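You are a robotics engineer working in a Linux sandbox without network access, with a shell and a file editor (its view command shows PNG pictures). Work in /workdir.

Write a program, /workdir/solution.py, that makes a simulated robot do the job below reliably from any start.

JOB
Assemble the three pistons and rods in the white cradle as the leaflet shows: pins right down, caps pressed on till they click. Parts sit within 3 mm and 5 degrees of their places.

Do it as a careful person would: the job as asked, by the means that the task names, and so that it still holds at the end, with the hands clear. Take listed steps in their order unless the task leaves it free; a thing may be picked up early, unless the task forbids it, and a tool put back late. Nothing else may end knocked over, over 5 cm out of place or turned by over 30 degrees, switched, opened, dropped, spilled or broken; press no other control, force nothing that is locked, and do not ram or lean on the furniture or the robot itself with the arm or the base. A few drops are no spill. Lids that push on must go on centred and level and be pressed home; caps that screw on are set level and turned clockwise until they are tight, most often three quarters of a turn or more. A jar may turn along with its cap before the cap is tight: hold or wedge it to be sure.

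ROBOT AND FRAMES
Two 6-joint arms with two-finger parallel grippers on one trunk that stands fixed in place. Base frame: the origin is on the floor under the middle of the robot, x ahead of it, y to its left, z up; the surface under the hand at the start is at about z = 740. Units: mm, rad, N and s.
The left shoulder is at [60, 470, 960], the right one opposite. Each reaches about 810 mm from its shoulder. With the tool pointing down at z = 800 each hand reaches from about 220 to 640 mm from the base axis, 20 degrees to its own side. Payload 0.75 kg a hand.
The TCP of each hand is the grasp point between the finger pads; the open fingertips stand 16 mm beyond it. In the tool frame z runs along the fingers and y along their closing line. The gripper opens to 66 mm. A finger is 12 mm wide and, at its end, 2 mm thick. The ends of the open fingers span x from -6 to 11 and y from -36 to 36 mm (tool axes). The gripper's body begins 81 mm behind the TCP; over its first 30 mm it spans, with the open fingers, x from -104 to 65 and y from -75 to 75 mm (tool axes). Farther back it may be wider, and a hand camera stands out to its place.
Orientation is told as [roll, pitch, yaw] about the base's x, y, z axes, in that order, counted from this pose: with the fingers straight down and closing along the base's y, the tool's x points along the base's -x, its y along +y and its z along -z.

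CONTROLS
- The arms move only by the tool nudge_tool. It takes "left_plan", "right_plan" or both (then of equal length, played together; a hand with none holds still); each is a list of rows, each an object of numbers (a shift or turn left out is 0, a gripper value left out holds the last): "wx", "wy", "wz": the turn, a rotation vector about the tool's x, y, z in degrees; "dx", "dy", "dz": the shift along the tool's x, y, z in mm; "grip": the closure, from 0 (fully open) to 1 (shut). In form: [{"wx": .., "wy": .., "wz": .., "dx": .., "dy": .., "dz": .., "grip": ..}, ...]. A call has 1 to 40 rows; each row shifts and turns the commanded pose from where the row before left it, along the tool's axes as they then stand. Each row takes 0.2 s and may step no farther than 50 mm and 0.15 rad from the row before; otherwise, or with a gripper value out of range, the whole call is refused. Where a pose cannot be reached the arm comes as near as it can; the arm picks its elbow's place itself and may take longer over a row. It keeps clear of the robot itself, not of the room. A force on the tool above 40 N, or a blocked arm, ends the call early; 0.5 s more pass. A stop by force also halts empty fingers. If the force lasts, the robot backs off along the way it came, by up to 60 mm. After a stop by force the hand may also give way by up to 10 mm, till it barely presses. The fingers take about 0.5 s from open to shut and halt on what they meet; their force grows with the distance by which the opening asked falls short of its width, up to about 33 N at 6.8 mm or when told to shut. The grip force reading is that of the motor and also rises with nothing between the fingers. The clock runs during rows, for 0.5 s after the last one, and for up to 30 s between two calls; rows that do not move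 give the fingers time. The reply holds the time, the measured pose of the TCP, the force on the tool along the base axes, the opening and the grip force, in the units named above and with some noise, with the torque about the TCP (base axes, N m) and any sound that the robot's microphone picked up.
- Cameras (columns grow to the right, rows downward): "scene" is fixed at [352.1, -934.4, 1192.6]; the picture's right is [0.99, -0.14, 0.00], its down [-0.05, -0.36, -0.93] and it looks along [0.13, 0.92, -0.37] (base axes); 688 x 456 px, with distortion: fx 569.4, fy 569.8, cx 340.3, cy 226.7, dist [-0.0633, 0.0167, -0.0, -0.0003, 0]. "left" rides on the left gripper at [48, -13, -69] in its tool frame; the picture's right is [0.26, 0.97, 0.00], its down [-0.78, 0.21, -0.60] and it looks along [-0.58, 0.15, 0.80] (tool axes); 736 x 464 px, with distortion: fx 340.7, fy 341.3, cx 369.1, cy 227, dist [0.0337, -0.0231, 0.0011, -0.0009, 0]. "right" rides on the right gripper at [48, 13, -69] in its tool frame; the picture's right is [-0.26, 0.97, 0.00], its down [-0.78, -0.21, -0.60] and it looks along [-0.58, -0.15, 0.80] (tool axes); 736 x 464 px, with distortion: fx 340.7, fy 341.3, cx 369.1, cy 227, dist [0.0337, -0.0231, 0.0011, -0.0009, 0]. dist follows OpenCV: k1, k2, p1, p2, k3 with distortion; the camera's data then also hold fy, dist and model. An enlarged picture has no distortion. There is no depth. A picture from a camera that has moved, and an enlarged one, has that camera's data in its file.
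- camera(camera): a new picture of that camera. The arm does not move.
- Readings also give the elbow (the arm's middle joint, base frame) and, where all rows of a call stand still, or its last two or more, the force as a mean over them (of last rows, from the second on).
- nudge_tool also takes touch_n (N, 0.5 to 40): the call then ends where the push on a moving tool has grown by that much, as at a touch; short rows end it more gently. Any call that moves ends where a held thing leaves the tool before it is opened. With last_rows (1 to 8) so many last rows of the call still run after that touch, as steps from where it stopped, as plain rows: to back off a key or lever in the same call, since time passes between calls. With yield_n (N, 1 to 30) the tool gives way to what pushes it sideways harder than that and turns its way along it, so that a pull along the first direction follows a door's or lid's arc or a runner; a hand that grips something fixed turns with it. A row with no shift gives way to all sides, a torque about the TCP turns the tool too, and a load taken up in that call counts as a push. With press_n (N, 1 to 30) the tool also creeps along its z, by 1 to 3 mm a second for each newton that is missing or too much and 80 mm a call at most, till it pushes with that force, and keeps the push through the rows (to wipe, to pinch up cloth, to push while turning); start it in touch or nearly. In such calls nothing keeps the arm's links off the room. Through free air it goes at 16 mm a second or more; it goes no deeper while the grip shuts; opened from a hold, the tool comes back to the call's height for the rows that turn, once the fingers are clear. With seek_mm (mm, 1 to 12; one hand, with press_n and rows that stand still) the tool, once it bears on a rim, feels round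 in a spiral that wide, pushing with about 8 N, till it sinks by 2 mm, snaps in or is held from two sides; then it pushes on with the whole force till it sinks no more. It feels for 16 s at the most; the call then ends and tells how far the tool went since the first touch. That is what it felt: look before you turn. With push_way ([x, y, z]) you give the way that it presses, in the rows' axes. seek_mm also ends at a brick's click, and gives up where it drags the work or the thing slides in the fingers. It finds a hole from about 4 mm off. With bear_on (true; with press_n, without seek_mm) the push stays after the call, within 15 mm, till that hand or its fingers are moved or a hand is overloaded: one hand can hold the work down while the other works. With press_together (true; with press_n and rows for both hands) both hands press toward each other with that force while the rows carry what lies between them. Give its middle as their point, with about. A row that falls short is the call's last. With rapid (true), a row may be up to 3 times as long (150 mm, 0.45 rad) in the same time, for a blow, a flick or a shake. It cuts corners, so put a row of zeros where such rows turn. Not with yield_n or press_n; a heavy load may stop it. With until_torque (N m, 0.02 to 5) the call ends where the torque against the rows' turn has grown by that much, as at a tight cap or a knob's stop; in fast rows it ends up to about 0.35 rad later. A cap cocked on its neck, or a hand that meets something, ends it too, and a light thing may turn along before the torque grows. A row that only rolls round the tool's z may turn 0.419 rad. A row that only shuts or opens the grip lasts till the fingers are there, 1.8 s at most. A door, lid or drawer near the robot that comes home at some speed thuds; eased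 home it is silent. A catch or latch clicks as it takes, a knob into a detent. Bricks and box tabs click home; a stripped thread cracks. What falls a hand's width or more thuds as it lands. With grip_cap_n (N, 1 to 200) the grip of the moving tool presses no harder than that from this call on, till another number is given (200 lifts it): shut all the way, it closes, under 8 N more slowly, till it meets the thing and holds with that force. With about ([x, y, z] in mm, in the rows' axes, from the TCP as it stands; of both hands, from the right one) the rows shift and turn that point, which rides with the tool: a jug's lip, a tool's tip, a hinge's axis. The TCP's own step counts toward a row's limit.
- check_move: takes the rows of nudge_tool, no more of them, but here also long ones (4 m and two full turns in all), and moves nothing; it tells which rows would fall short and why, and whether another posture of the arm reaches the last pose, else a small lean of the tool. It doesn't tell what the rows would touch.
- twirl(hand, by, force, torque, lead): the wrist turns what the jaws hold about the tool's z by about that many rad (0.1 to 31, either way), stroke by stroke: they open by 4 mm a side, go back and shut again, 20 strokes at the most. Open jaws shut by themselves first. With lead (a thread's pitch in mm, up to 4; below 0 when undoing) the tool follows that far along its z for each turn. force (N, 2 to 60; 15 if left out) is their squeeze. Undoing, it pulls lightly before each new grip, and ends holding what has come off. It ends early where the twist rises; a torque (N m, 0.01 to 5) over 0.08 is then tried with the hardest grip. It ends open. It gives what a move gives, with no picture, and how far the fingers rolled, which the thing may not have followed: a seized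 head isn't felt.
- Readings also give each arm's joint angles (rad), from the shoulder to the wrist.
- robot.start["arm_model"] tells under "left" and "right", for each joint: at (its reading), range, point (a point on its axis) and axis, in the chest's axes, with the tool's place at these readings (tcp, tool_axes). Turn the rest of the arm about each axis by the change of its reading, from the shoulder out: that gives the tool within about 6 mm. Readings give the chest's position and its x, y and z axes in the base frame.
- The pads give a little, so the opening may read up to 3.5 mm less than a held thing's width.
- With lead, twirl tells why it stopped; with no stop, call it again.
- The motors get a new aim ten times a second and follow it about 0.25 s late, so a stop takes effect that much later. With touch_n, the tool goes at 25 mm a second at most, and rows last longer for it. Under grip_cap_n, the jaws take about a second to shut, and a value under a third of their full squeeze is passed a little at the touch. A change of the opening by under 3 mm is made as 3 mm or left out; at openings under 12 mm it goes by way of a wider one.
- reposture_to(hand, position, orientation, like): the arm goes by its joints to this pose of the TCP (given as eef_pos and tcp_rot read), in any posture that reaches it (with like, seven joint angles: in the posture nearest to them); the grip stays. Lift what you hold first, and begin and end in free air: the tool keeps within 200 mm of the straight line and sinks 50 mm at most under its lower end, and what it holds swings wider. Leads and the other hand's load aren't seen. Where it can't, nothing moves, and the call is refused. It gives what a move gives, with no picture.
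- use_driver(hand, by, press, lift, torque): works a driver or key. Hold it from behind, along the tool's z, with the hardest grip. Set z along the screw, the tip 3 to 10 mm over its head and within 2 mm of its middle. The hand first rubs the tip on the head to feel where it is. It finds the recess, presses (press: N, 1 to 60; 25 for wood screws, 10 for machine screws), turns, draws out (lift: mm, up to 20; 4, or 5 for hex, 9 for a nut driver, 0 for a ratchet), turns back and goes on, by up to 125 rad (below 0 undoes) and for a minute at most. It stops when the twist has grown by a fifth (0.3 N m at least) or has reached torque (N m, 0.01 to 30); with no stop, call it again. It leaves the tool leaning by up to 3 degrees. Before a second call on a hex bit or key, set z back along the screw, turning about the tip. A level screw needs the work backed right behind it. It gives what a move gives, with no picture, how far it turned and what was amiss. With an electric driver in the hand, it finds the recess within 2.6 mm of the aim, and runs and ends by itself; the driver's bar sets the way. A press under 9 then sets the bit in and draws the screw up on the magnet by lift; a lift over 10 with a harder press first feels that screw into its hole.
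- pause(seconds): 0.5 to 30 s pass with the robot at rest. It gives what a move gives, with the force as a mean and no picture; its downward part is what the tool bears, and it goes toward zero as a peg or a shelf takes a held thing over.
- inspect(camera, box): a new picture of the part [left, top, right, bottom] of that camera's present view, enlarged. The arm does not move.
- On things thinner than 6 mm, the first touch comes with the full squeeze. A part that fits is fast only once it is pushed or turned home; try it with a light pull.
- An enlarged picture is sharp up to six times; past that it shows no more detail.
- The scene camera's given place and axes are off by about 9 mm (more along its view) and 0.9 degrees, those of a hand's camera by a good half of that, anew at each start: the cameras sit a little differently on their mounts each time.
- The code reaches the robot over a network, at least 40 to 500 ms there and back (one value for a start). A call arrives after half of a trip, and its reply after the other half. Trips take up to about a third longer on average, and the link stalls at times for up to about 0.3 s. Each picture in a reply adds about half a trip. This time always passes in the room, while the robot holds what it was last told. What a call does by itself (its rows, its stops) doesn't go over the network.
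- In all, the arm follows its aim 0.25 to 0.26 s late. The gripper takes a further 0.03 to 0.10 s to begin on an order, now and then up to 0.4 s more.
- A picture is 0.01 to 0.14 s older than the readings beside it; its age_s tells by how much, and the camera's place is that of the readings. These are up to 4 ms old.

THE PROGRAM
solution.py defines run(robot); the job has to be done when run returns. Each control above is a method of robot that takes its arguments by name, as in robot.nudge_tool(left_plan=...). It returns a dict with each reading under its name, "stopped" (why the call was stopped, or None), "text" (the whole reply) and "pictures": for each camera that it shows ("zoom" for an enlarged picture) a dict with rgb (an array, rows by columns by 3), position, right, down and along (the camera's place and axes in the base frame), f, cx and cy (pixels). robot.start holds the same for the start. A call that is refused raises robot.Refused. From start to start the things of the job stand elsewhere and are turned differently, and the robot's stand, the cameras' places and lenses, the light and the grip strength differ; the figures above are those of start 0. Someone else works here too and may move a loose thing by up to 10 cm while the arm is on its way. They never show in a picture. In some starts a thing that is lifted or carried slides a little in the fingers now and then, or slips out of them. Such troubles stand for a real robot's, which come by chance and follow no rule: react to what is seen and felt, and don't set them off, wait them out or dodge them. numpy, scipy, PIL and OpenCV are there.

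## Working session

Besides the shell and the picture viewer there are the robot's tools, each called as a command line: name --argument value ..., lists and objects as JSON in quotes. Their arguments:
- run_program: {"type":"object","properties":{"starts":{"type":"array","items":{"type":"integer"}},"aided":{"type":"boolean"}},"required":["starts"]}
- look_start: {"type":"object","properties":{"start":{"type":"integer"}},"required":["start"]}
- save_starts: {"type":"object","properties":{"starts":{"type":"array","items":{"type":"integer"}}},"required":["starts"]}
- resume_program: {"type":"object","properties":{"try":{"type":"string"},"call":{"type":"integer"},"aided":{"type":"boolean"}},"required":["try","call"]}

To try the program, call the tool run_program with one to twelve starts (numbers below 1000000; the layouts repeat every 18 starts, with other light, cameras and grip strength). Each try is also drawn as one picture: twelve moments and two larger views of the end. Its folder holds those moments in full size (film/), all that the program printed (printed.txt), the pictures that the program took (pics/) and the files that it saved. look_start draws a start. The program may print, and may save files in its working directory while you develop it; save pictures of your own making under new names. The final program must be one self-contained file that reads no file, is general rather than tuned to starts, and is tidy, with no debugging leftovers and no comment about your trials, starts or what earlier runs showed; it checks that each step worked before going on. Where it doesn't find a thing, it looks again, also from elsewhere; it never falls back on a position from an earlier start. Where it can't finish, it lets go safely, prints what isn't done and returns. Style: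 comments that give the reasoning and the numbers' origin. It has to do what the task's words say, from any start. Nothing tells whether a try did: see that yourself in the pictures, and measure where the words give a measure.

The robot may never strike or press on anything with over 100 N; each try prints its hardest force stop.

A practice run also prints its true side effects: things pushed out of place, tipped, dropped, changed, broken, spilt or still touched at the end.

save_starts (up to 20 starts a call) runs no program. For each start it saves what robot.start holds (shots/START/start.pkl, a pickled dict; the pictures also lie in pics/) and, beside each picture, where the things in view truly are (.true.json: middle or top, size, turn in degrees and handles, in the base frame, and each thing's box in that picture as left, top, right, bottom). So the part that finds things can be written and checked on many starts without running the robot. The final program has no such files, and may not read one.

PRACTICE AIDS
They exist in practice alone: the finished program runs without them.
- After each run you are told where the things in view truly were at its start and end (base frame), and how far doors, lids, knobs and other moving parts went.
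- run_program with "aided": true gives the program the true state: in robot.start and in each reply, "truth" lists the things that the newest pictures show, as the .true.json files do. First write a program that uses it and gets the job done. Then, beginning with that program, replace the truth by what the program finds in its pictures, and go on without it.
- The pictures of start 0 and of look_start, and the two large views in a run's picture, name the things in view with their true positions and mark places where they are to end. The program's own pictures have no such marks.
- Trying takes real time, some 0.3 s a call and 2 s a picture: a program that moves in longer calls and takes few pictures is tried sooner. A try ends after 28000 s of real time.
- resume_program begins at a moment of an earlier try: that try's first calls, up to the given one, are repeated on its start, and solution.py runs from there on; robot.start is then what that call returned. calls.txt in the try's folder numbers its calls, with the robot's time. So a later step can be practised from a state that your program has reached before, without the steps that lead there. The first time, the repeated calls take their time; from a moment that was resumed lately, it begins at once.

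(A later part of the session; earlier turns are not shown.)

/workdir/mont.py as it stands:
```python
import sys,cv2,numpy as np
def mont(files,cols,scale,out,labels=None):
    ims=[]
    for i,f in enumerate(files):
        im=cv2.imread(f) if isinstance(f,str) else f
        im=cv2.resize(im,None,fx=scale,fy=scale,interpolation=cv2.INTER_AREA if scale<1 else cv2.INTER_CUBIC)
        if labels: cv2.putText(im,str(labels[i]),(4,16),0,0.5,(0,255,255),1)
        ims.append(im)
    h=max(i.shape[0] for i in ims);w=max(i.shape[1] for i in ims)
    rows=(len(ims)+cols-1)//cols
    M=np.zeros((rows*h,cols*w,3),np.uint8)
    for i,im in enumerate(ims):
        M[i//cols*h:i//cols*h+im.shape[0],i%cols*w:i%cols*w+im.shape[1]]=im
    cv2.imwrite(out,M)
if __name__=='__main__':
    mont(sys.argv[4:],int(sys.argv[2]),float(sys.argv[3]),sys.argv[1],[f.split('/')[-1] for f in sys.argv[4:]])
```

View /workdir/viz/m1.png

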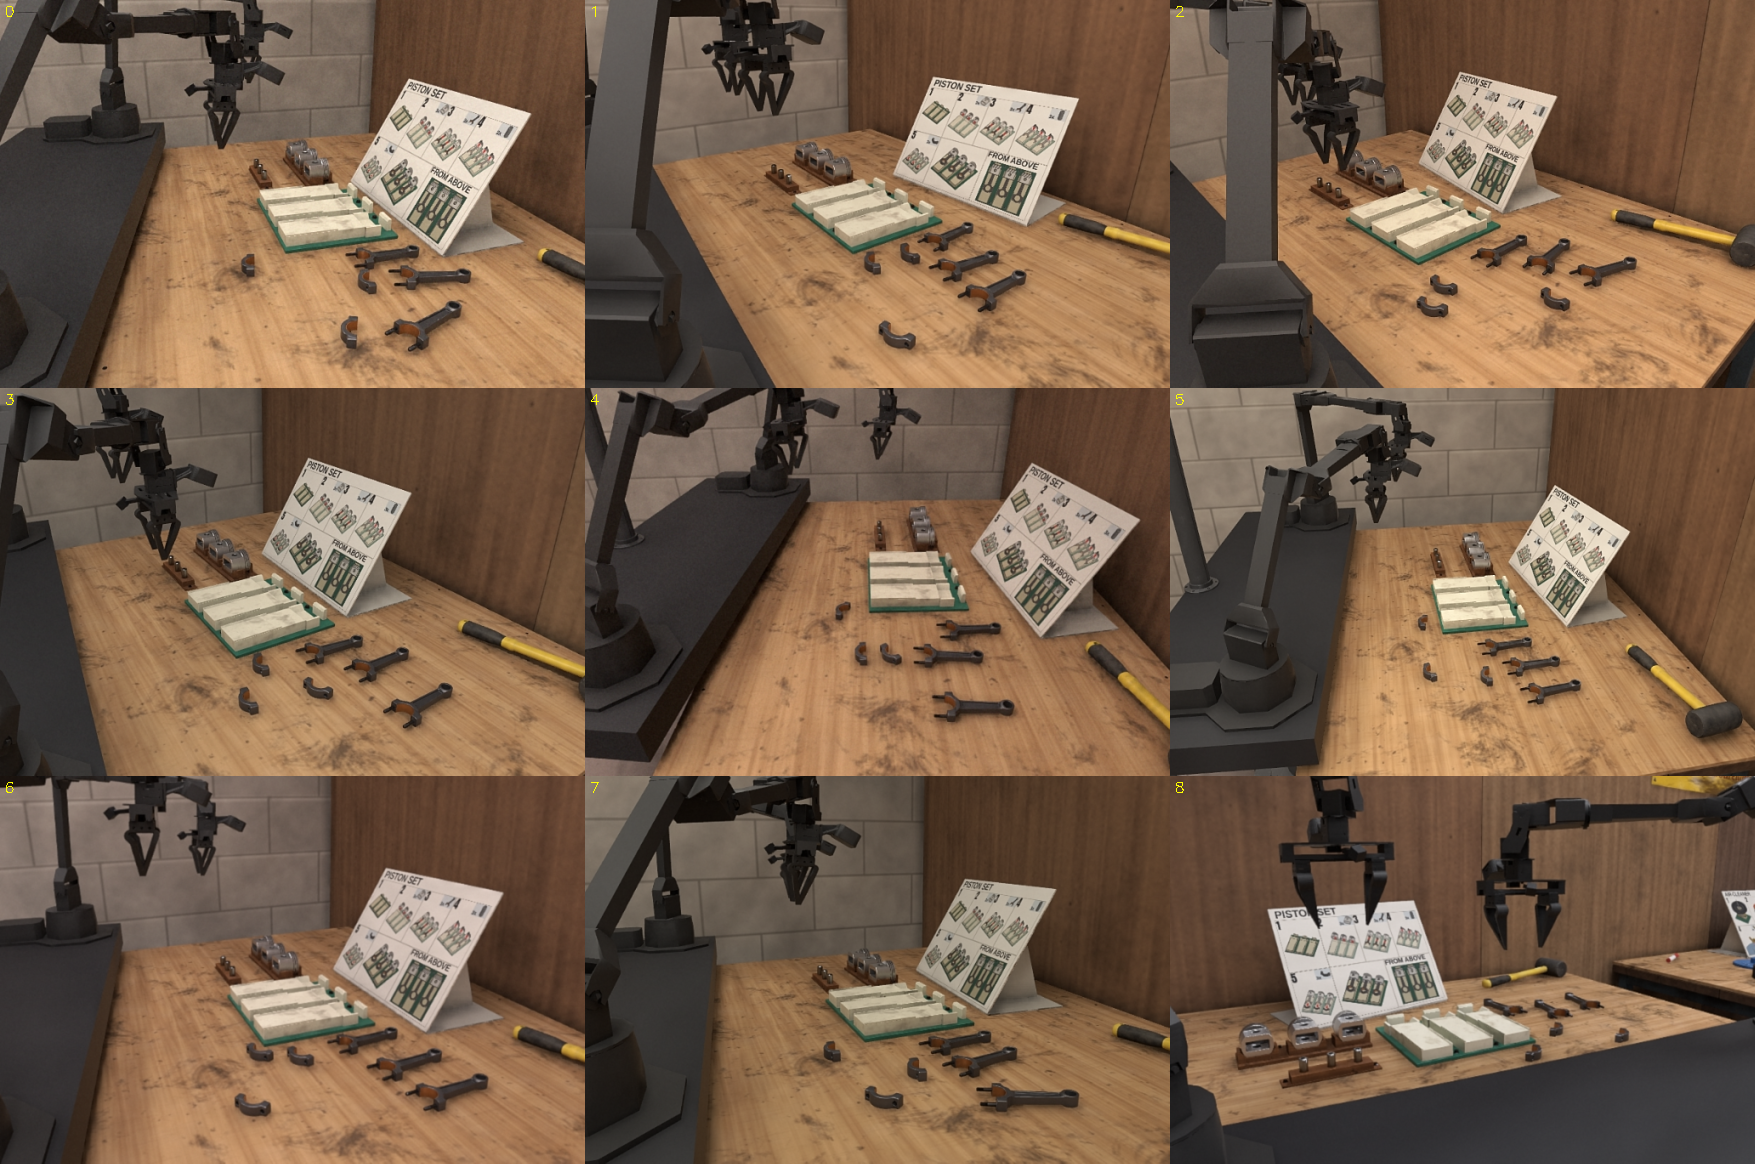

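View /workdir/viz/m2.png

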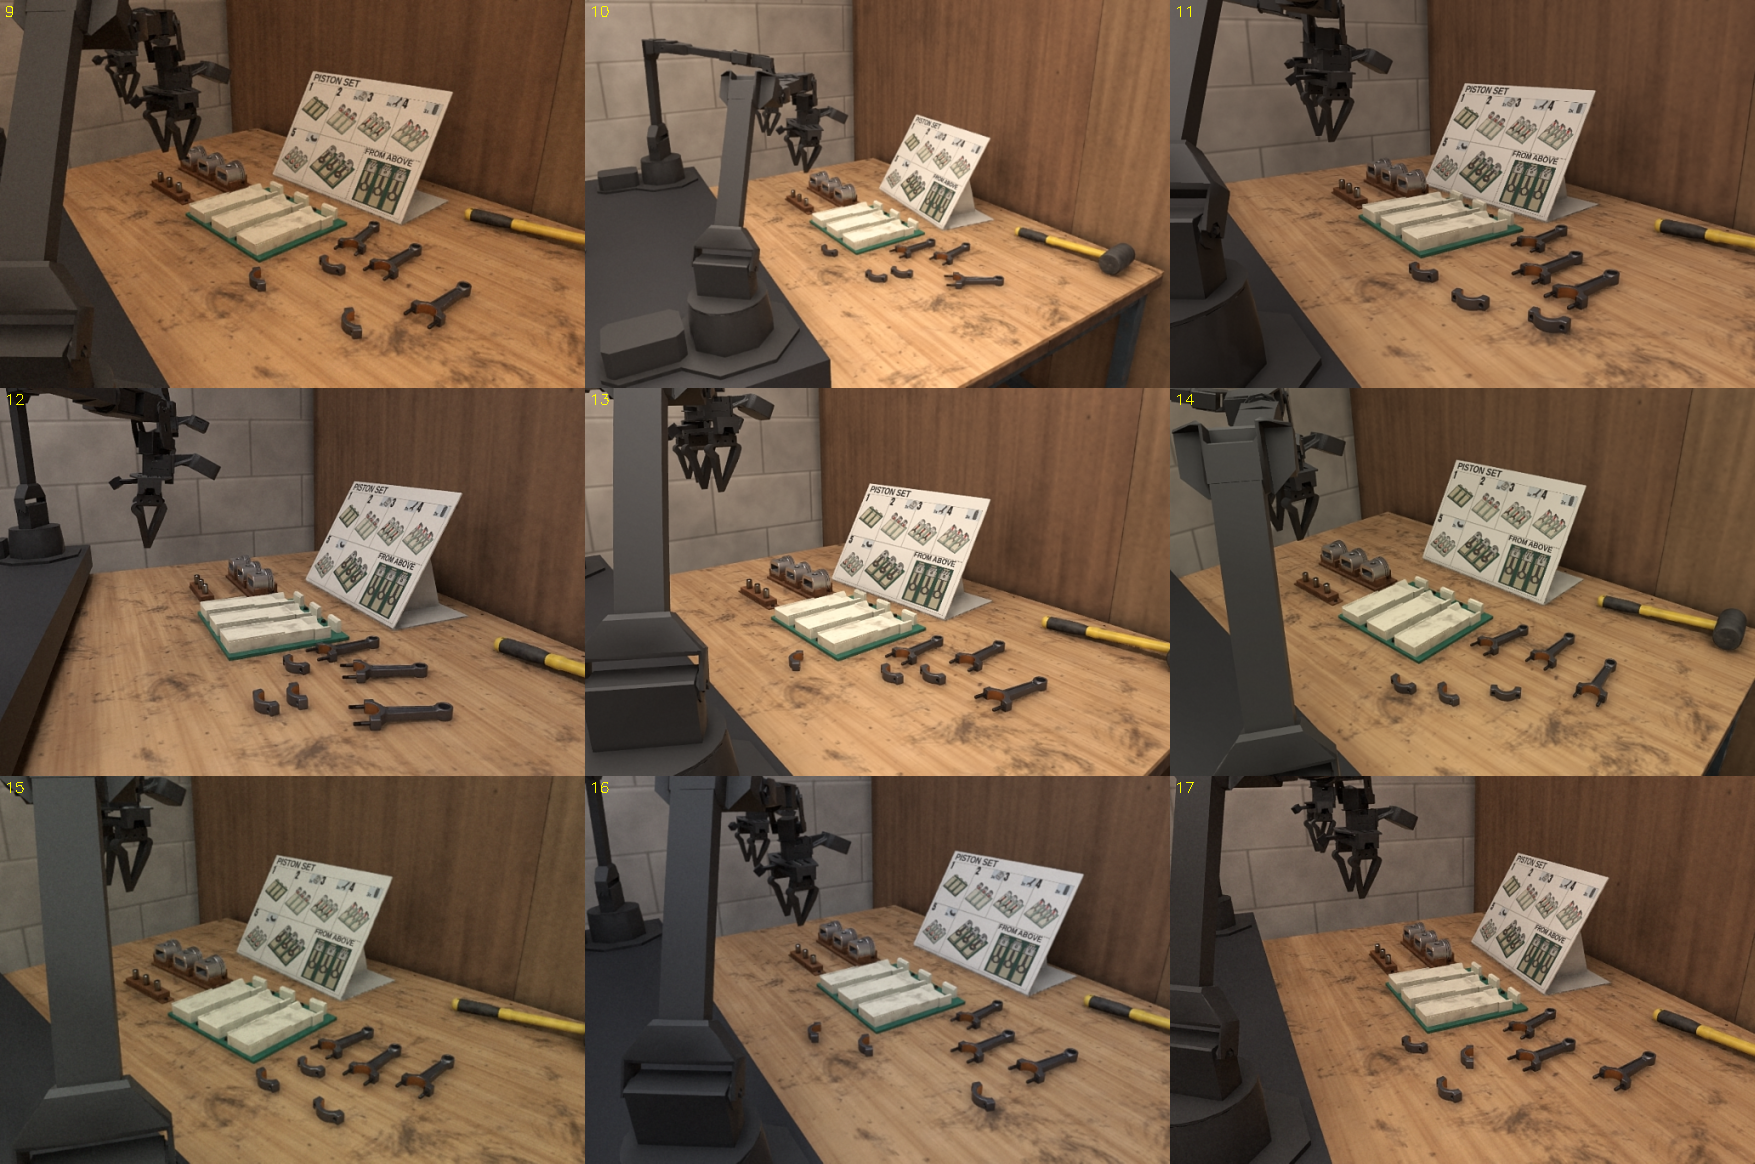

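```bash
cd /workdir; cat > solution.py <<'E'
import numpy as np, pickle, cv2
from scipy.spatial.transform import Rotation as Rot
R0=np.diag([-1.,1,-1])
def rot_of(rpy): return Rot.from_euler('xyz',rpy).as_matrix()@R0
def run(robot):
    s=robot.start
    print([k for k in dir(robot) if not k.startswith('_')])
    print(s.get('truth'))
    r=robot.inspect(camera='scene',box=[410,85,630,300]); print(r['text'], r.keys(), {k:{a:b for a,b in v.items() if a!='rgb'} for k,v in r['pictures'].items()})
    r=robot.inspect(camera='scene',box=[290,190,480,310])
    def goto(hand,cur,Rc,p,R):
        n=int(max(1,np.ceil(np.linalg.norm(p-cur)/30),np.ceil(np.linalg.norm(Rot.from_matrix(Rc.T@R).as_rotvec())/0.1)))
        rv=Rot.from_matrix(Rc.T@R).as_rotvec()/n
        rows=[];Ri=Rc
        for i in range(n):
            d=Ri.T@((p-cur)/n)
            rows.append(dict(dx=d[0],dy=d[1],dz=d[2],wx=np.degrees(rv[0]),wy=np.degrees(rv[1]),wz=np.degrees(rv[2])))
            Ri=Ri@Rot.from_rotvec(rv).as_matrix()
        r=robot.nudge_tool(**{hand+'_plan':rows})
        print(r['text']); print(list(r['pictures']))
        return r
    p=np.array(s['right_eef_pos']);R=rot_of(s['right_tcp_rot'])
    p1=np.array([520.,40,950]);R1=rot_of([0,-0.35,0.0])
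    r=goto('right',p,R,p1,R1)
    r=robot.camera(camera='right')
    for box in ([150,200,370,400],[330,200,550,400],[250,100,500,300]):
        robot.inspect(camera='right',box=box)
    p2=np.array([520.,30,880]);R2=rot_of([0,0.2,0.0])
    r=goto('right',p1,R1,p2,R2)
    r=robot.camera(camera='right')
    r=robot.camera(camera='scene')
E
```

```text
(no output)
```

run_program --starts '[0]' --aided true

```text
start 0: the program ran to its end; ended at 4 s after 10 calls; force stops 0; side effects: none; picture: runs/003_start0/film.png
truly, at the start (base frame, mm): piston middle [571.0, 422.0, 779.0], turned -83.0 degrees; connecting rod middle [641.0, -169.0, 748.0], turned -83.0 degrees; gudgeon pin middle [445.0, 344.0, 763.0], turned -83.0 degrees; piston middle [582.0, 332.0, 779.0], turned -83.0 degrees; connecting rod middle [696.0, -252.0, 748.0], turned -97.0 degrees; gudgeon pin middle [451.0, 296.0, 763.0], turned -83.0 degrees; piston middle [593.0, 243.0, 779.0], turned -83.0 degrees; connecting rod middle [640.0, -374.0, 748.0], turned -62.0 degrees; gudgeon pin middle [457.0, 249.0, 763.0], turned -83.0 degrees; big-end cap middle [388.0, -166.0, 748.0], turned -94.0 degrees; big-end cap middle [579.0, -249.0, 748.0], turned -90.0 degrees; big-end cap middle [518.0, -374.0, 748.0], turned -107.0 degrees
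truly, at the end (base frame, mm): piston middle [571.0, 422.0, 779.0], turned -83.0 degrees; connecting rod middle [641.0, -169.0, 748.0], turned -83.0 degrees; gudgeon pin middle [445.0, 344.0, 763.0], turned -83.0 degrees; piston middle [582.0, 332.0, 779.0], turned -83.0 degrees; connecting rod middle [696.0, -252.0, 748.0], turned -97.0 degrees; gudgeon pin middle [451.0, 296.0, 763.0], turned -83.0 degrees; piston middle [593.0, 243.0, 779.0], turned -83.0 degrees; connecting rod middle [640.0, -374.0, 748.0], turned -62.0 degrees; gudgeon pin middle [457.0, 249.0, 763.0], turned -83.0 degrees; big-end cap middle [388.0, -166.0, 748.0], turned -94.0 degrees; big-end cap middle [579.0, -249.0, 748.0], turned -90.0 degrees; big-end cap middle [518.0, -374.0, 748.0], turned -107.0 degrees; leaflet middle [811.0, 43.0, 873.0], turned -81.0 degrees
0, 'tilt': 90, 'foot_top_z': [740.0, 757.0]}, {'name': 'big-end cap', 'centre': [579.0, -249.0, 748.0], 'size': [55.0, 17.0, 23.0], 'yaw': -90.0, 'tilt': 90, 'foot_top_z': [740.0, 757.0]}, {'name': 'big-end cap', 'centre': [518.0, -374.0, 748.0], 'size': [55.0, 17.0, 23.0], 'yaw': -107.0, 'tilt': 90, 'foot_top_z': [740.0, 757.0]}]
2.07 times; it has an f, cx and cy of its own dict_keys(['stopped', 'text', '2.07 times; it has an f, cx and cy of its own', 'truth', 'pictures']) {'zoom': {'position': array([ 352.1, -934.4, 1192.6]), 'right': array([ 0.9908, -0.1352,  0.    ]), 'down': array([-0.0497, -0.3643, -0.93  ]), 'along': array([ 0.1257,  0.9214, -0.3677]), 'f': 1176.4, 'cx': -33.5, 'cy': 298.3, 'age_s': 0.075}}
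t: 2.0
left_eef_pos: [434.1, 390.3, 1003.2]
left_tcp_rot: [0.006, 0.021, -0.002]
left_ft_force: [-2.3, -0.1, -1.6]
left_torque: [-0.07, -0.12, 0.02]
left_gripper_width: 66.0
left_grip_force: 0.0
left_joint angles: [0.211, 0.106, 0.0, 1.628, -0.002, 1.429, 0.208]
left_elbow: [148.8, 450.9, 1252.0]
right_eef_pos: [421.9, -7.1, 955.2]
right_tcp_rot: [-0.01, -0.136, -0.005]
right_ft_force: [-5.0, -9.1, -0.1]
right_torque: [0.1, 0.04, -0.09]
right_gripper_width: 66.0
right_grip_force: 0.1
right_joint angles: [0.948, 0.995, 0.0, 0.307, -0.119, 1.768, 0.923]
right_elbow: [225.8, -239.0, 1074.0]
right hand out of reach, approached as far as the arm can: row 4 (row 4: the arm is stretched; short by 27.0 mm and 0.052 rad)
right joints allow a turn about the tool's z of: [2.094, -3.84]
chest position: [-0.2, 0.0, 959.9]
chest axes: [[1.0, 0.0, 0.0], [0.0, 1.0, 0.0], [0.0, 0.0, 1.0]]
[]
t: 3.6
left_eef_pos: [434.1, 390.3, 1003.2]
left_tcp_rot: [0.006, 0.021, -0.002]
left_ft_force: [-1.8, -0.1, -1.5]
left_torque: [-0.03, -0.11, -0.01]
left_gripper_width: 66.0
left_grip_force: 0.1
left_joint angles: [0.211, 0.106, 0.0, 1.628, -0.002, 1.429, 0.208]
left_elbow: [148.8, 450.9, 1252.0]
right_eef_pos: [418.6, -4.6, 953.8]
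right_tcp_rot: [-0.009, -0.12, 0.002]
right_ft_force: [-1.0, -1.6, 0.3]
right_torque: [-0.06, -0.03, -0.13]
right_gripper_width: 66.0
right_grip_force: 0.0
right_joint angles: [0.949, 1.033, 0.0, 0.234, -0.105, 1.81, 0.918]
right_elbow: [227.9, -236.1, 1063.2]
right hand out of reach, approached as far as the arm can: row 1 (row 1: the arm is stretched; short by 8.0 mm and 0.07 rad)
right joints allow a turn about the tool's z of: [2.094, -3.84]
chest position: [-0.2, 0.0, 959.9]
chest axes: [[1.0, 0.0, 0.0], [0.0, 1.0, 0.0], [0.0, 0.0, 1.0]]
[]
```

```bash
cd /workdir; ls -R runs/003_start0; cat runs/003_start0/calls.txt; head -c 600 runs/003_start0/printed.txt; python3 -c "
from mont import *
import glob
fs=sorted(glob.glob('runs/003_start0/pics/*.png'))
print(fs)
mont(fs,3,0.9,'viz/m1.png',[f.split('/')[-1] for f in fs])"
```

```text
runs/003_start0:
calls.txt
film
film.png
pics
printed.txt
solution.py

runs/003_start0/film:
00_0s.png
01_0s.png
02_0s.png
03_4s.png
04_4s.png
05_4s.png
06_4s.png
07_4s.png
08_4s.png
09_4s.png
10_4s.png
11_4s.png

runs/003_start0/pics:
000_left.json
000_left.png
000_right.json
000_right.png
000_scene.json
000_scene.png
001_zoom.json
001_zoom.png
002_zoom.json
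002_zoom.png
004_right.json
004_right.png
005_zoom.json
005_zoom.png
006_zoom.json
006_zoom.png
007_zoom.json
007_zoom.png
009_right.json
009_right.png
010_scene.json
010_scene.png
1 0.1 s inspect
2 0.3 s inspect
3 2.0 s nudge_tool
4 2.2 s camera
5 2.4 s inspect
6 2.5 s inspect
7 2.7 s inspect
8 3.6 s nudge_tool
9 3.7 s camera
10 3.9 s camera
['Refused', 'start']
[{'name': 'piston', 'centre': [571.0, 422.0, 779.0], 'size': [58.0, 52.0, 58.0], 'yaw': -83.0, 'tilt': 0, 'foot_top_z': [750.0, 808.0]}, {'name': 'connecting rod', 'centre': [641.0, -169.0, 748.0], 'size': [55.0, 17.0, 138.0], 'yaw': -83.0, 'tilt': 90, 'foot_top_z': [740.0, 757.0]}, {'name': 'gudgeon pin', 'centre': [445.0, 344.0, 763.0], 'size': [15.0, 15.0, 38.0], 'yaw': -83.0, 'tilt': 0, 'foot_top_z': [744.0, 781.0]}, {'name': 'piston', 'centre': [582.0, 332.0, 779.0], 'size': [58.0, 52.0, 58.0], 'yaw': -83.0, 'tilt': 0, 'foot_top_z': [750.0, 808.0]}, {'name': 'connecti['runs/003_start0/pics/000_left.png', 'runs/003_start0/pics/000_right.png', 'runs/003_start0/pics/000_scene.png', 'runs/003_start0/pics/001_zoom.png', 'runs/003_start0/pics/002_zoom.png', 'runs/003_start0/pics/004_right.png', 'runs/003_start0/pics/005_zoom.png', 'runs/003_start0/pics/006_zoom.png', 'runs/003_start0/pics/007_zoom.png', 'runs/003_start0/pics/009_right.png', 'runs/003_start0/pics/010_scene.png']
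```

View /workdir/viz/m1.png

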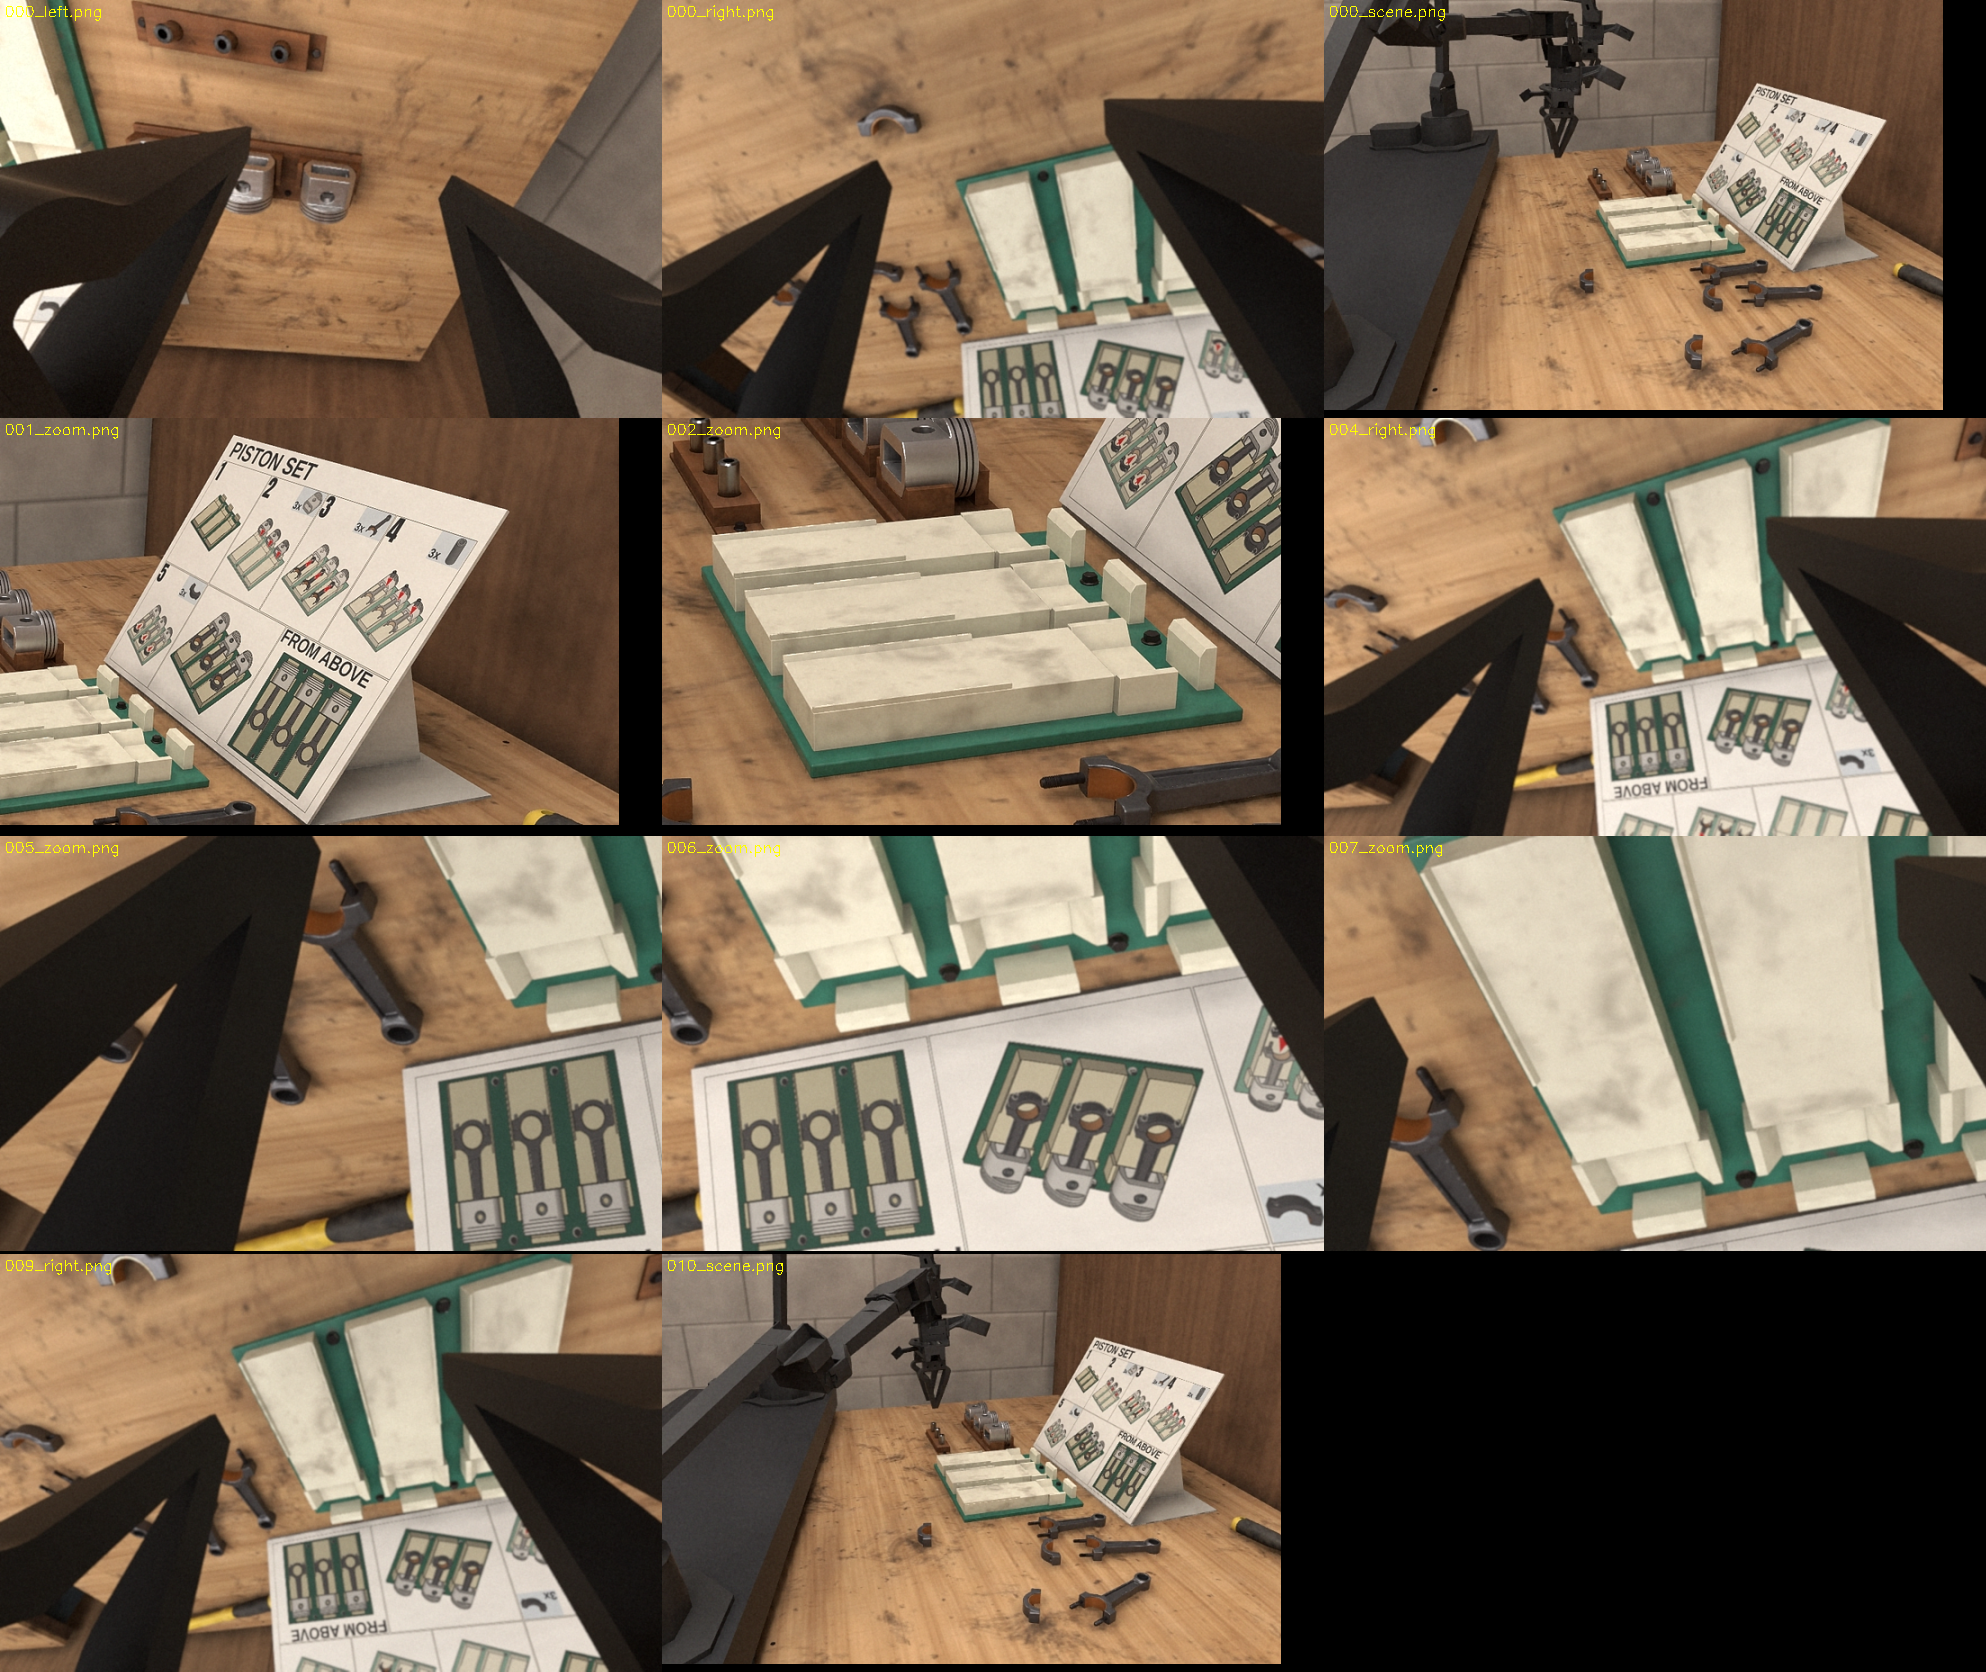

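```bash
cd /workdir; cat > solution.py <<'E'
import numpy as np, pickle, cv2
def proj(c,p):
    d=np.array(p,float)-c['position']
    z=d@c['along']
    x,y=d@c['right']/z,d@c['down']/z
    r2=x*x+y*y; k=1+c['dist'][0]*r2+c['dist'][1]*r2*r2
    return c['cx']+c['f']*x*k,c['cy']+c['f']*y*k
def run(robot):
    s=robot.start
    c=s['pictures']['scene']
    def z(u,v,w=115):
        h=w*456/688
        r=robot.inspect(camera='scene',box=[int(u-w/2),int(v-h/2),int(u+w/2),int(v+h/2)]); print(r['text'])
    if c['position'][1]<0:
        for u,v in ((345,120),(400,125),(445,140),(320,165),(375,175),(430,195)):
            z(u,v,100)
    seen=set()
    for t in s['truth']:
        if t['name'] in seen and t['name']!='piston': continue
        seen.add(t['name'])
        z(*proj(c,t['centre']),100)
E
```

```text
(no output)
```

run_program --starts '[11,8]' --aided true

```text
start 11: the program ran to its end; ended at 2 s after 12 calls; force stops 0; side effects: none; picture: runs/004_start11/film.png
truly, at the start (base frame, mm): piston middle [627.0, 345.0, 779.0], turned -90.0 degrees; connecting rod middle [674.0, -246.0, 748.0], turned -80.0 degrees; gudgeon pin middle [492.0, 285.0, 763.0], turned -90.0 degrees; piston middle [626.0, 255.0, 779.0], turned -90.0 degrees; connecting rod middle [595.0, -347.0, 748.0], turned -87.0 degrees; gudgeon pin middle [492.0, 237.0, 763.0], turned -90.0 degrees; piston middle [625.0, 165.0, 779.0], turned -90.0 degrees; connecting rod middle [583.0, -432.0, 748.0], turned -87.0 degrees; gudgeon pin middle [491.0, 189.0, 763.0], turned -90.0 degrees; big-end cap middle [411.0, -244.0, 748.0], turned -78.0 degrees; big-end cap middle [418.0, -360.0, 748.0], turned -67.0 degrees; big-end cap middle [468.0, -465.0, 748.0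], turned -71.0 degrees
truly, at the end (base frame, mm): piston middle [627.0, 345.0, 779.0], turned -90.0 degrees; connecting rod middle [674.0, -246.0, 748.0], turned -80.0 degrees; gudgeon pin middle [492.0, 285.0, 763.0], turned -90.0 degrees; piston middle [626.0, 255.0, 779.0], turned -90.0 degrees; connecting rod middle [595.0, -347.0, 748.0], turned -87.0 degrees; gudgeon pin middle [492.0, 237.0, 763.0], turned -90.0 degrees; piston middle [625.0, 165.0, 779.0], turned -90.0 degrees; connecting rod middle [583.0, -432.0, 748.0], turned -87.0 degrees; gudgeon pin middle [491.0, 189.0, 763.0], turned -90.0 degrees; big-end cap middle [411.0, -244.0, 748.0], turned -78.0 degrees; big-end cap middle [418.0, -360.0, 748.0], turned -67.0 degrees; big-end cap middle [468.0, -465.0, 748.0], turned -71.0 degrees
6.69 times; it has an f, cx and cy of its own
6.69 times; it has an f, cx and cy of its own
6.67 times; it has an f, cx and cy of its own
6.73 times; it has an f, cx and cy of its own
6.73 times; it has an f, cx and cy of its own
6.72 times; it has an f, cx and cy of its own
6.83 times; it has an f, cx and cy of its own
6.80 times; it has an f, cx and cy of its own
6.80 times; it has an f, cx and cy of its own
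6.83 times; it has an f, cx and cy of its own
6.85 times; it has an f, cx and cy of its own
6.80 times; it has an f, cx and cy of its own

start 8: the program ran to its end; ended at 3 s after 6 calls; force stops 0; side effects: none; picture: runs/004_start8/film.png
truly, at the start (base frame, mm): piston middle [603.0, 362.0, 779.0], turned -87.0 degrees; connecting rod middle [692.0, -226.0, 748.0], turned -79.0 degrees; gudgeon pin middle [472.0, 293.0, 763.0], turned -87.0 degrees; piston middle [607.0, 272.0, 779.0], turned -87.0 degrees; connecting rod middle [625.0, -326.0, 748.0], turned -95.0 degrees; gudgeon pin middle [474.0, 245.0, 763.0], turned -87.0 degrees; piston middle [612.0, 182.0, 779.0], turned -87.0 degrees; connecting rod middle [649.0, -444.0, 748.0], turned -94.0 degrees; gudgeon pin middle [477.0, 197.0, 763.0], turned -87.0 degrees; big-end cap middle [392.0, -126.0, 748.0], turned -50.0 degrees; big-end cap middle [488.0, -249.0, 748.0], turned -49.0 degrees; big-end cap middle [394.0, -352.0, 748.0], turned -55.0 degrees
truly, at the end (base frame, mm): piston middle [603.0, 362.0, 779.0], turned -87.0 degrees; connecting rod middle [692.0, -226.0, 748.0], turned -79.0 degrees; gudgeon pin middle [472.0, 293.0, 763.0], turned -87.0 degrees; piston middle [607.0, 272.0, 779.0], turned -87.0 degrees; connecting rod middle [625.0, -326.0, 748.0], turned -95.0 degrees; gudgeon pin middle [474.0, 245.0, 763.0], turned -87.0 degrees; piston middle [612.0, 182.0, 779.0], turned -87.0 degrees; connecting rod middle [649.0, -444.0, 748.0], turned -94.0 degrees; gudgeon pin middle [477.0, 197.0, 763.0], turned -87.0 degrees; big-end cap middle [392.0, -126.0, 748.0], turned -50.0 degrees; big-end cap middle [488.0, -249.0, 748.0], turned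 -49.0 degrees; big-end cap middle [394.0, -352.0, 748.0], turned -55.0 degrees
6.64 times; it has an f, cx and cy of its own
6.84 times; it has an f, cx and cy of its own
6.69 times; it has an f, cx and cy of its own
6.65 times; it has an f, cx and cy of its own
6.68 times; it has an f, cx and cy of its own
6.76 times; it has an f, cx and cy of its own
```

```bash
cd /workdir; python3 -c "
from mont import *
import glob
fs=sorted(glob.glob('runs/004_start11/pics/*zoom.png'))
mont(fs[:6],3,0.95,'viz/m1.png')
fs=fs[6:]+sorted(glob.glob('runs/004_start8/pics/*zoom.png'))
mont([fs[i] for i in (1,2,4,5,6,7,8,9,11)],3,0.8,'viz/m2.png')"
```

```text
(no output)
```

View /workdir/viz/m1.png

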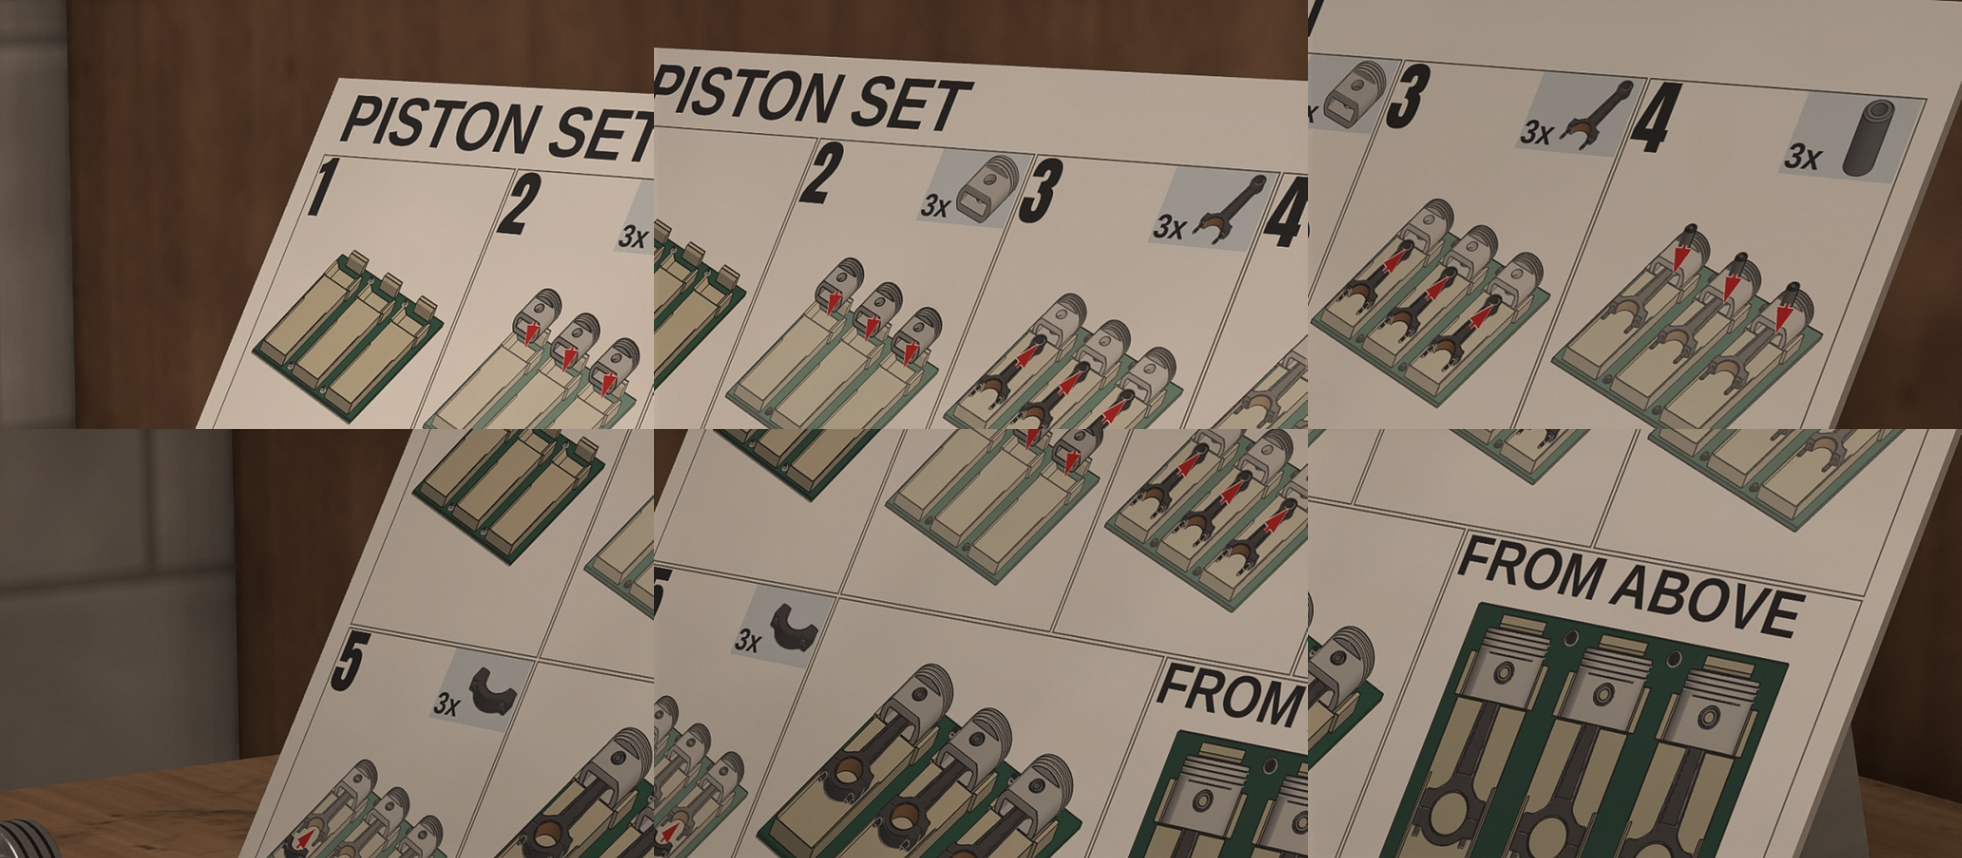

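View /workdir/viz/m2.png

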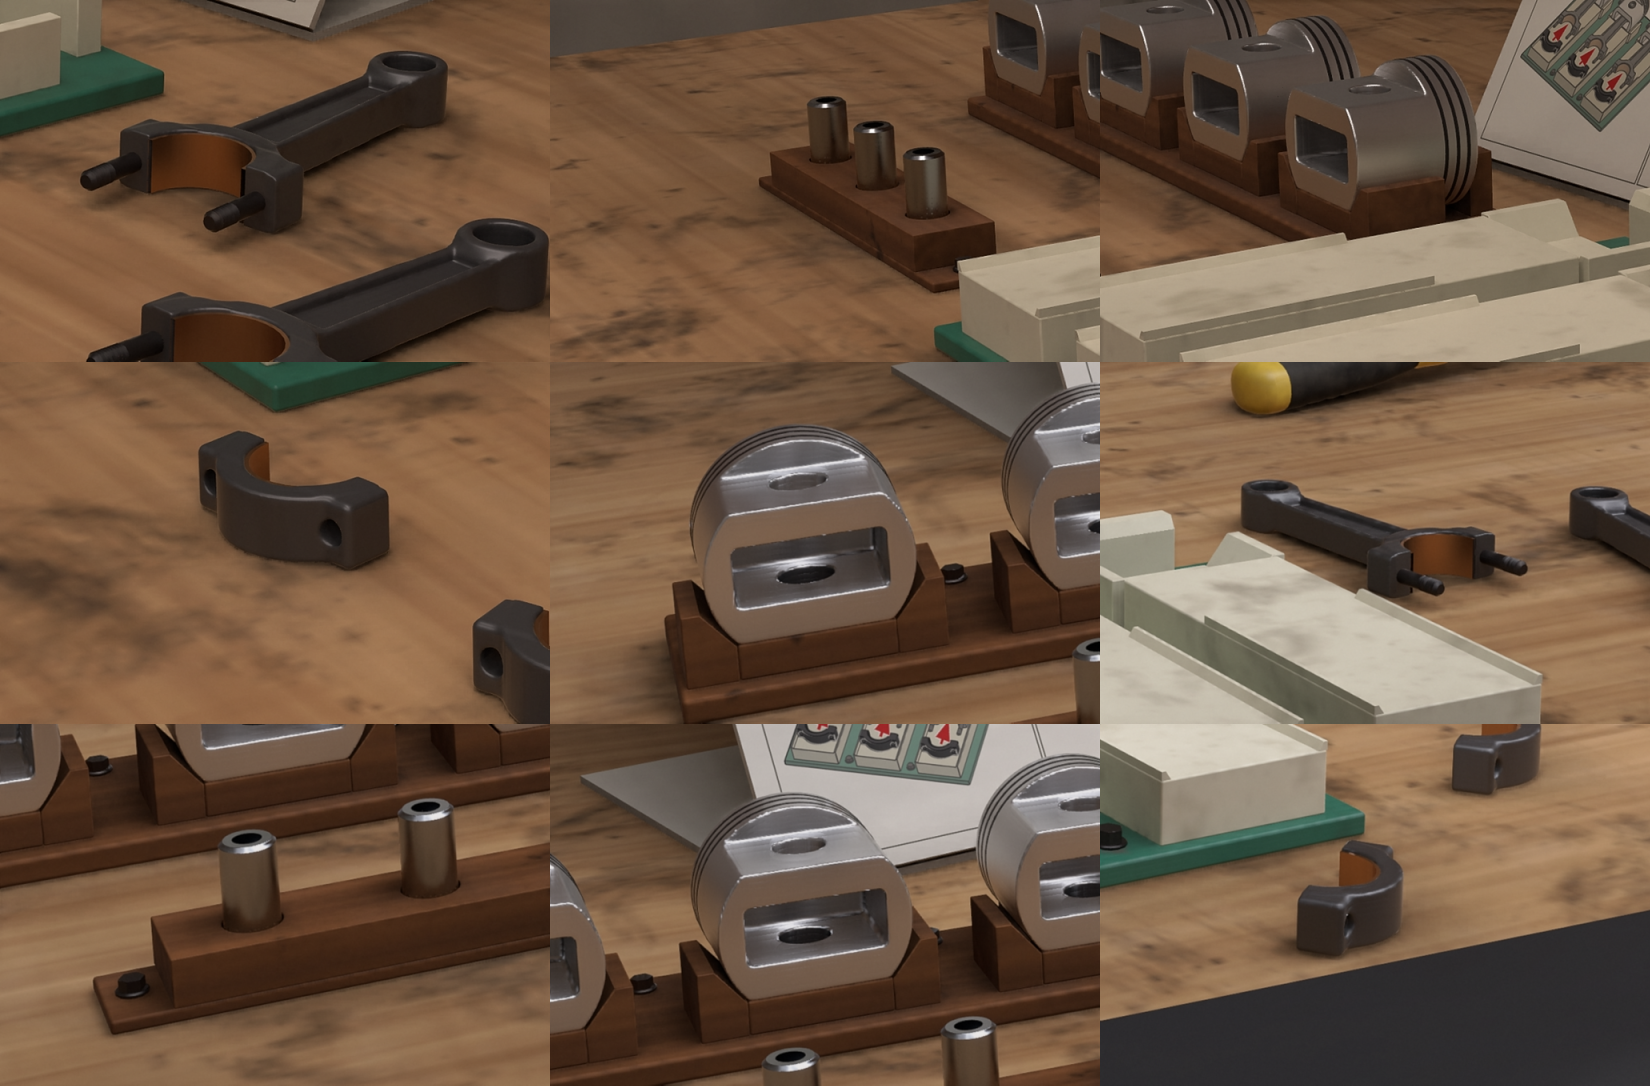

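```bash
cd /workdir; cat > geo.py <<'E'
import numpy as np, json, cv2, pickle
from scipy.spatial.transform import Rotation as Rot
def loadcam(f):
    c=json.load(open(f.replace('.png','.json')))
    for k in ('position','right','down','along'): c[k]=np.array(c[k],float)
    return c
def ray(c,uv):
    K=np.array([[c['f'],0,c['cx']],[0,c.get('fy',c['f']),c['cy']],[0,0,1.]])
    p=cv2.undistortPoints(np.array(uv,float).reshape(-1,1,2),K,np.array(c.get('dist',[0,0,0,0,0]),float)).reshape(-1,2)
    return p[:,:1]*c['right']+p[:,1:]*c['down']+c['along']
def onz(c,uv,z):
    d=ray(c,uv); t=(z-c['position'][2])/d[:,2]
    return c['position']+d*t[:,None]
E
python3 -c "
from geo import *
c=loadcam('runs/003_start0/pics/002_zoom.png');print(c)
pts={'plate nr':(812,766),'plate fr':(1243,705),'plate nl':(702,567)}
for k,(u,v) in pts.items():
    print(k,onz(c,[((u-662)/.9,(v-418)/.9)],746))
pts={'lane R nr':(815,712),'lane R nl':(784,663),'lane M nr':(771,640),'lane M nl':(746,596),'L nr':(736,577),'L nl':(713,538),'R fr':(1112,675),'R fl':(1070,630)}
for k,(u,v) in pts.items():
    print(k,onz(c,[((u-662)/.9,(v-418)/.9)],768))
c=loadcam('shots/0/pics/000_scene.png')
print(onz(c,[(291,312),(431,331),(410,391)],748))
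"
python3 -c "
import pickle,numpy as np
for s in (0,1,2):
  d=pickle.load(open(f'/workdir/shots/{s}/start.pkl','rb'))
  for h in ('left','right'):
    m=d['arm_model'][h];P=np.array(m['point']+[m['tcp']])
    print(h,np.round(np.linalg.norm(np.diff(P,axis=0),axis=1),1))
  for c in ('left','right'):
    p=d['pictures'][c]; print(p['f'],p['cx'],p['cy'],p['dist'],p['rgb'].shape)
"
```

```text
{'position': array([ 352.1, -934.4, 1192.6]), 'right': array([ 0.9908, -0.1352,  0.    ]), 'down': array([-0.0497, -0.3643, -0.93  ]), 'along': array([ 0.1257,  0.9214, -0.3677]), 'f': 2052.6, 'cx': 181.5, 'cy': 141.6, 'age_s': 0.065}
plate nr [[ 457.14720529 -114.5140379   746.        ]]
plate fr [[696.4091883  -77.76854368 746.        ]]
plate nl [[421.66126536 158.25855875 746.        ]]
lane R nr [[460.86422446 -98.16696123 768.        ]]
lane R nl [[451.92292292 -37.97641131 768.        ]]
lane M nr [[448.21017969  -7.37393181 768.        ]]
lane M nl [[440.42263486  56.20287376 768.        ]]
L nr [[437.25403491  85.86197663 768.        ]]
L nl [[428.68047177 151.83651077 768.        ]]
R fr [[622.74999805 -76.34979574 768.        ]]
R fl [[615.63460113 -16.60488391 768.        ]]
[[ 380.42498162 -164.30270589  748.        ]
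 [ 579.12251459 -246.88776017  748.        ]
 [ 514.83162716 -377.16873333  748.        ]]
left [ 48.    0.  305.8 199.9 100.  104.7  95. ]
right [ 48.1   0.  305.8 200.  100.  104.7  94.9]
340.7 369.1 227.0 [ 0.0337 -0.0231  0.0011 -0.0009  0.    ] (464, 736, 3)
340.7 369.1 227.0 [ 0.0337 -0.0231  0.0011 -0.0009  0.    ] (464, 736, 3)
left [ 48.    0.  305.8 200.  100.  104.8  94.9]
right [ 48.1   0.  305.8 200.  100.  104.7  94.9]
340.7 369.1 227.0 [ 0.0337 -0.0231  0.0011 -0.0009  0.    ] (464, 736, 3)
340.7 369.1 227.0 [ 0.0337 -0.0231  0.0011 -0.0009  0.    ] (464, 736, 3)
left [ 48.1   0.  305.9 200.  100.  104.7  95. ]
right [ 48.    0.  305.9 199.9 100.  104.7  95. ]
340.7 369.1 227.0 [ 0.0337 -0.0231  0.0011 -0.0009  0.    ] (464, 736, 3)
340.7 369.1 227.0 [ 0.0337 -0.0231  0.0011 -0.0009  0.    ] (464, 736, 3)
```

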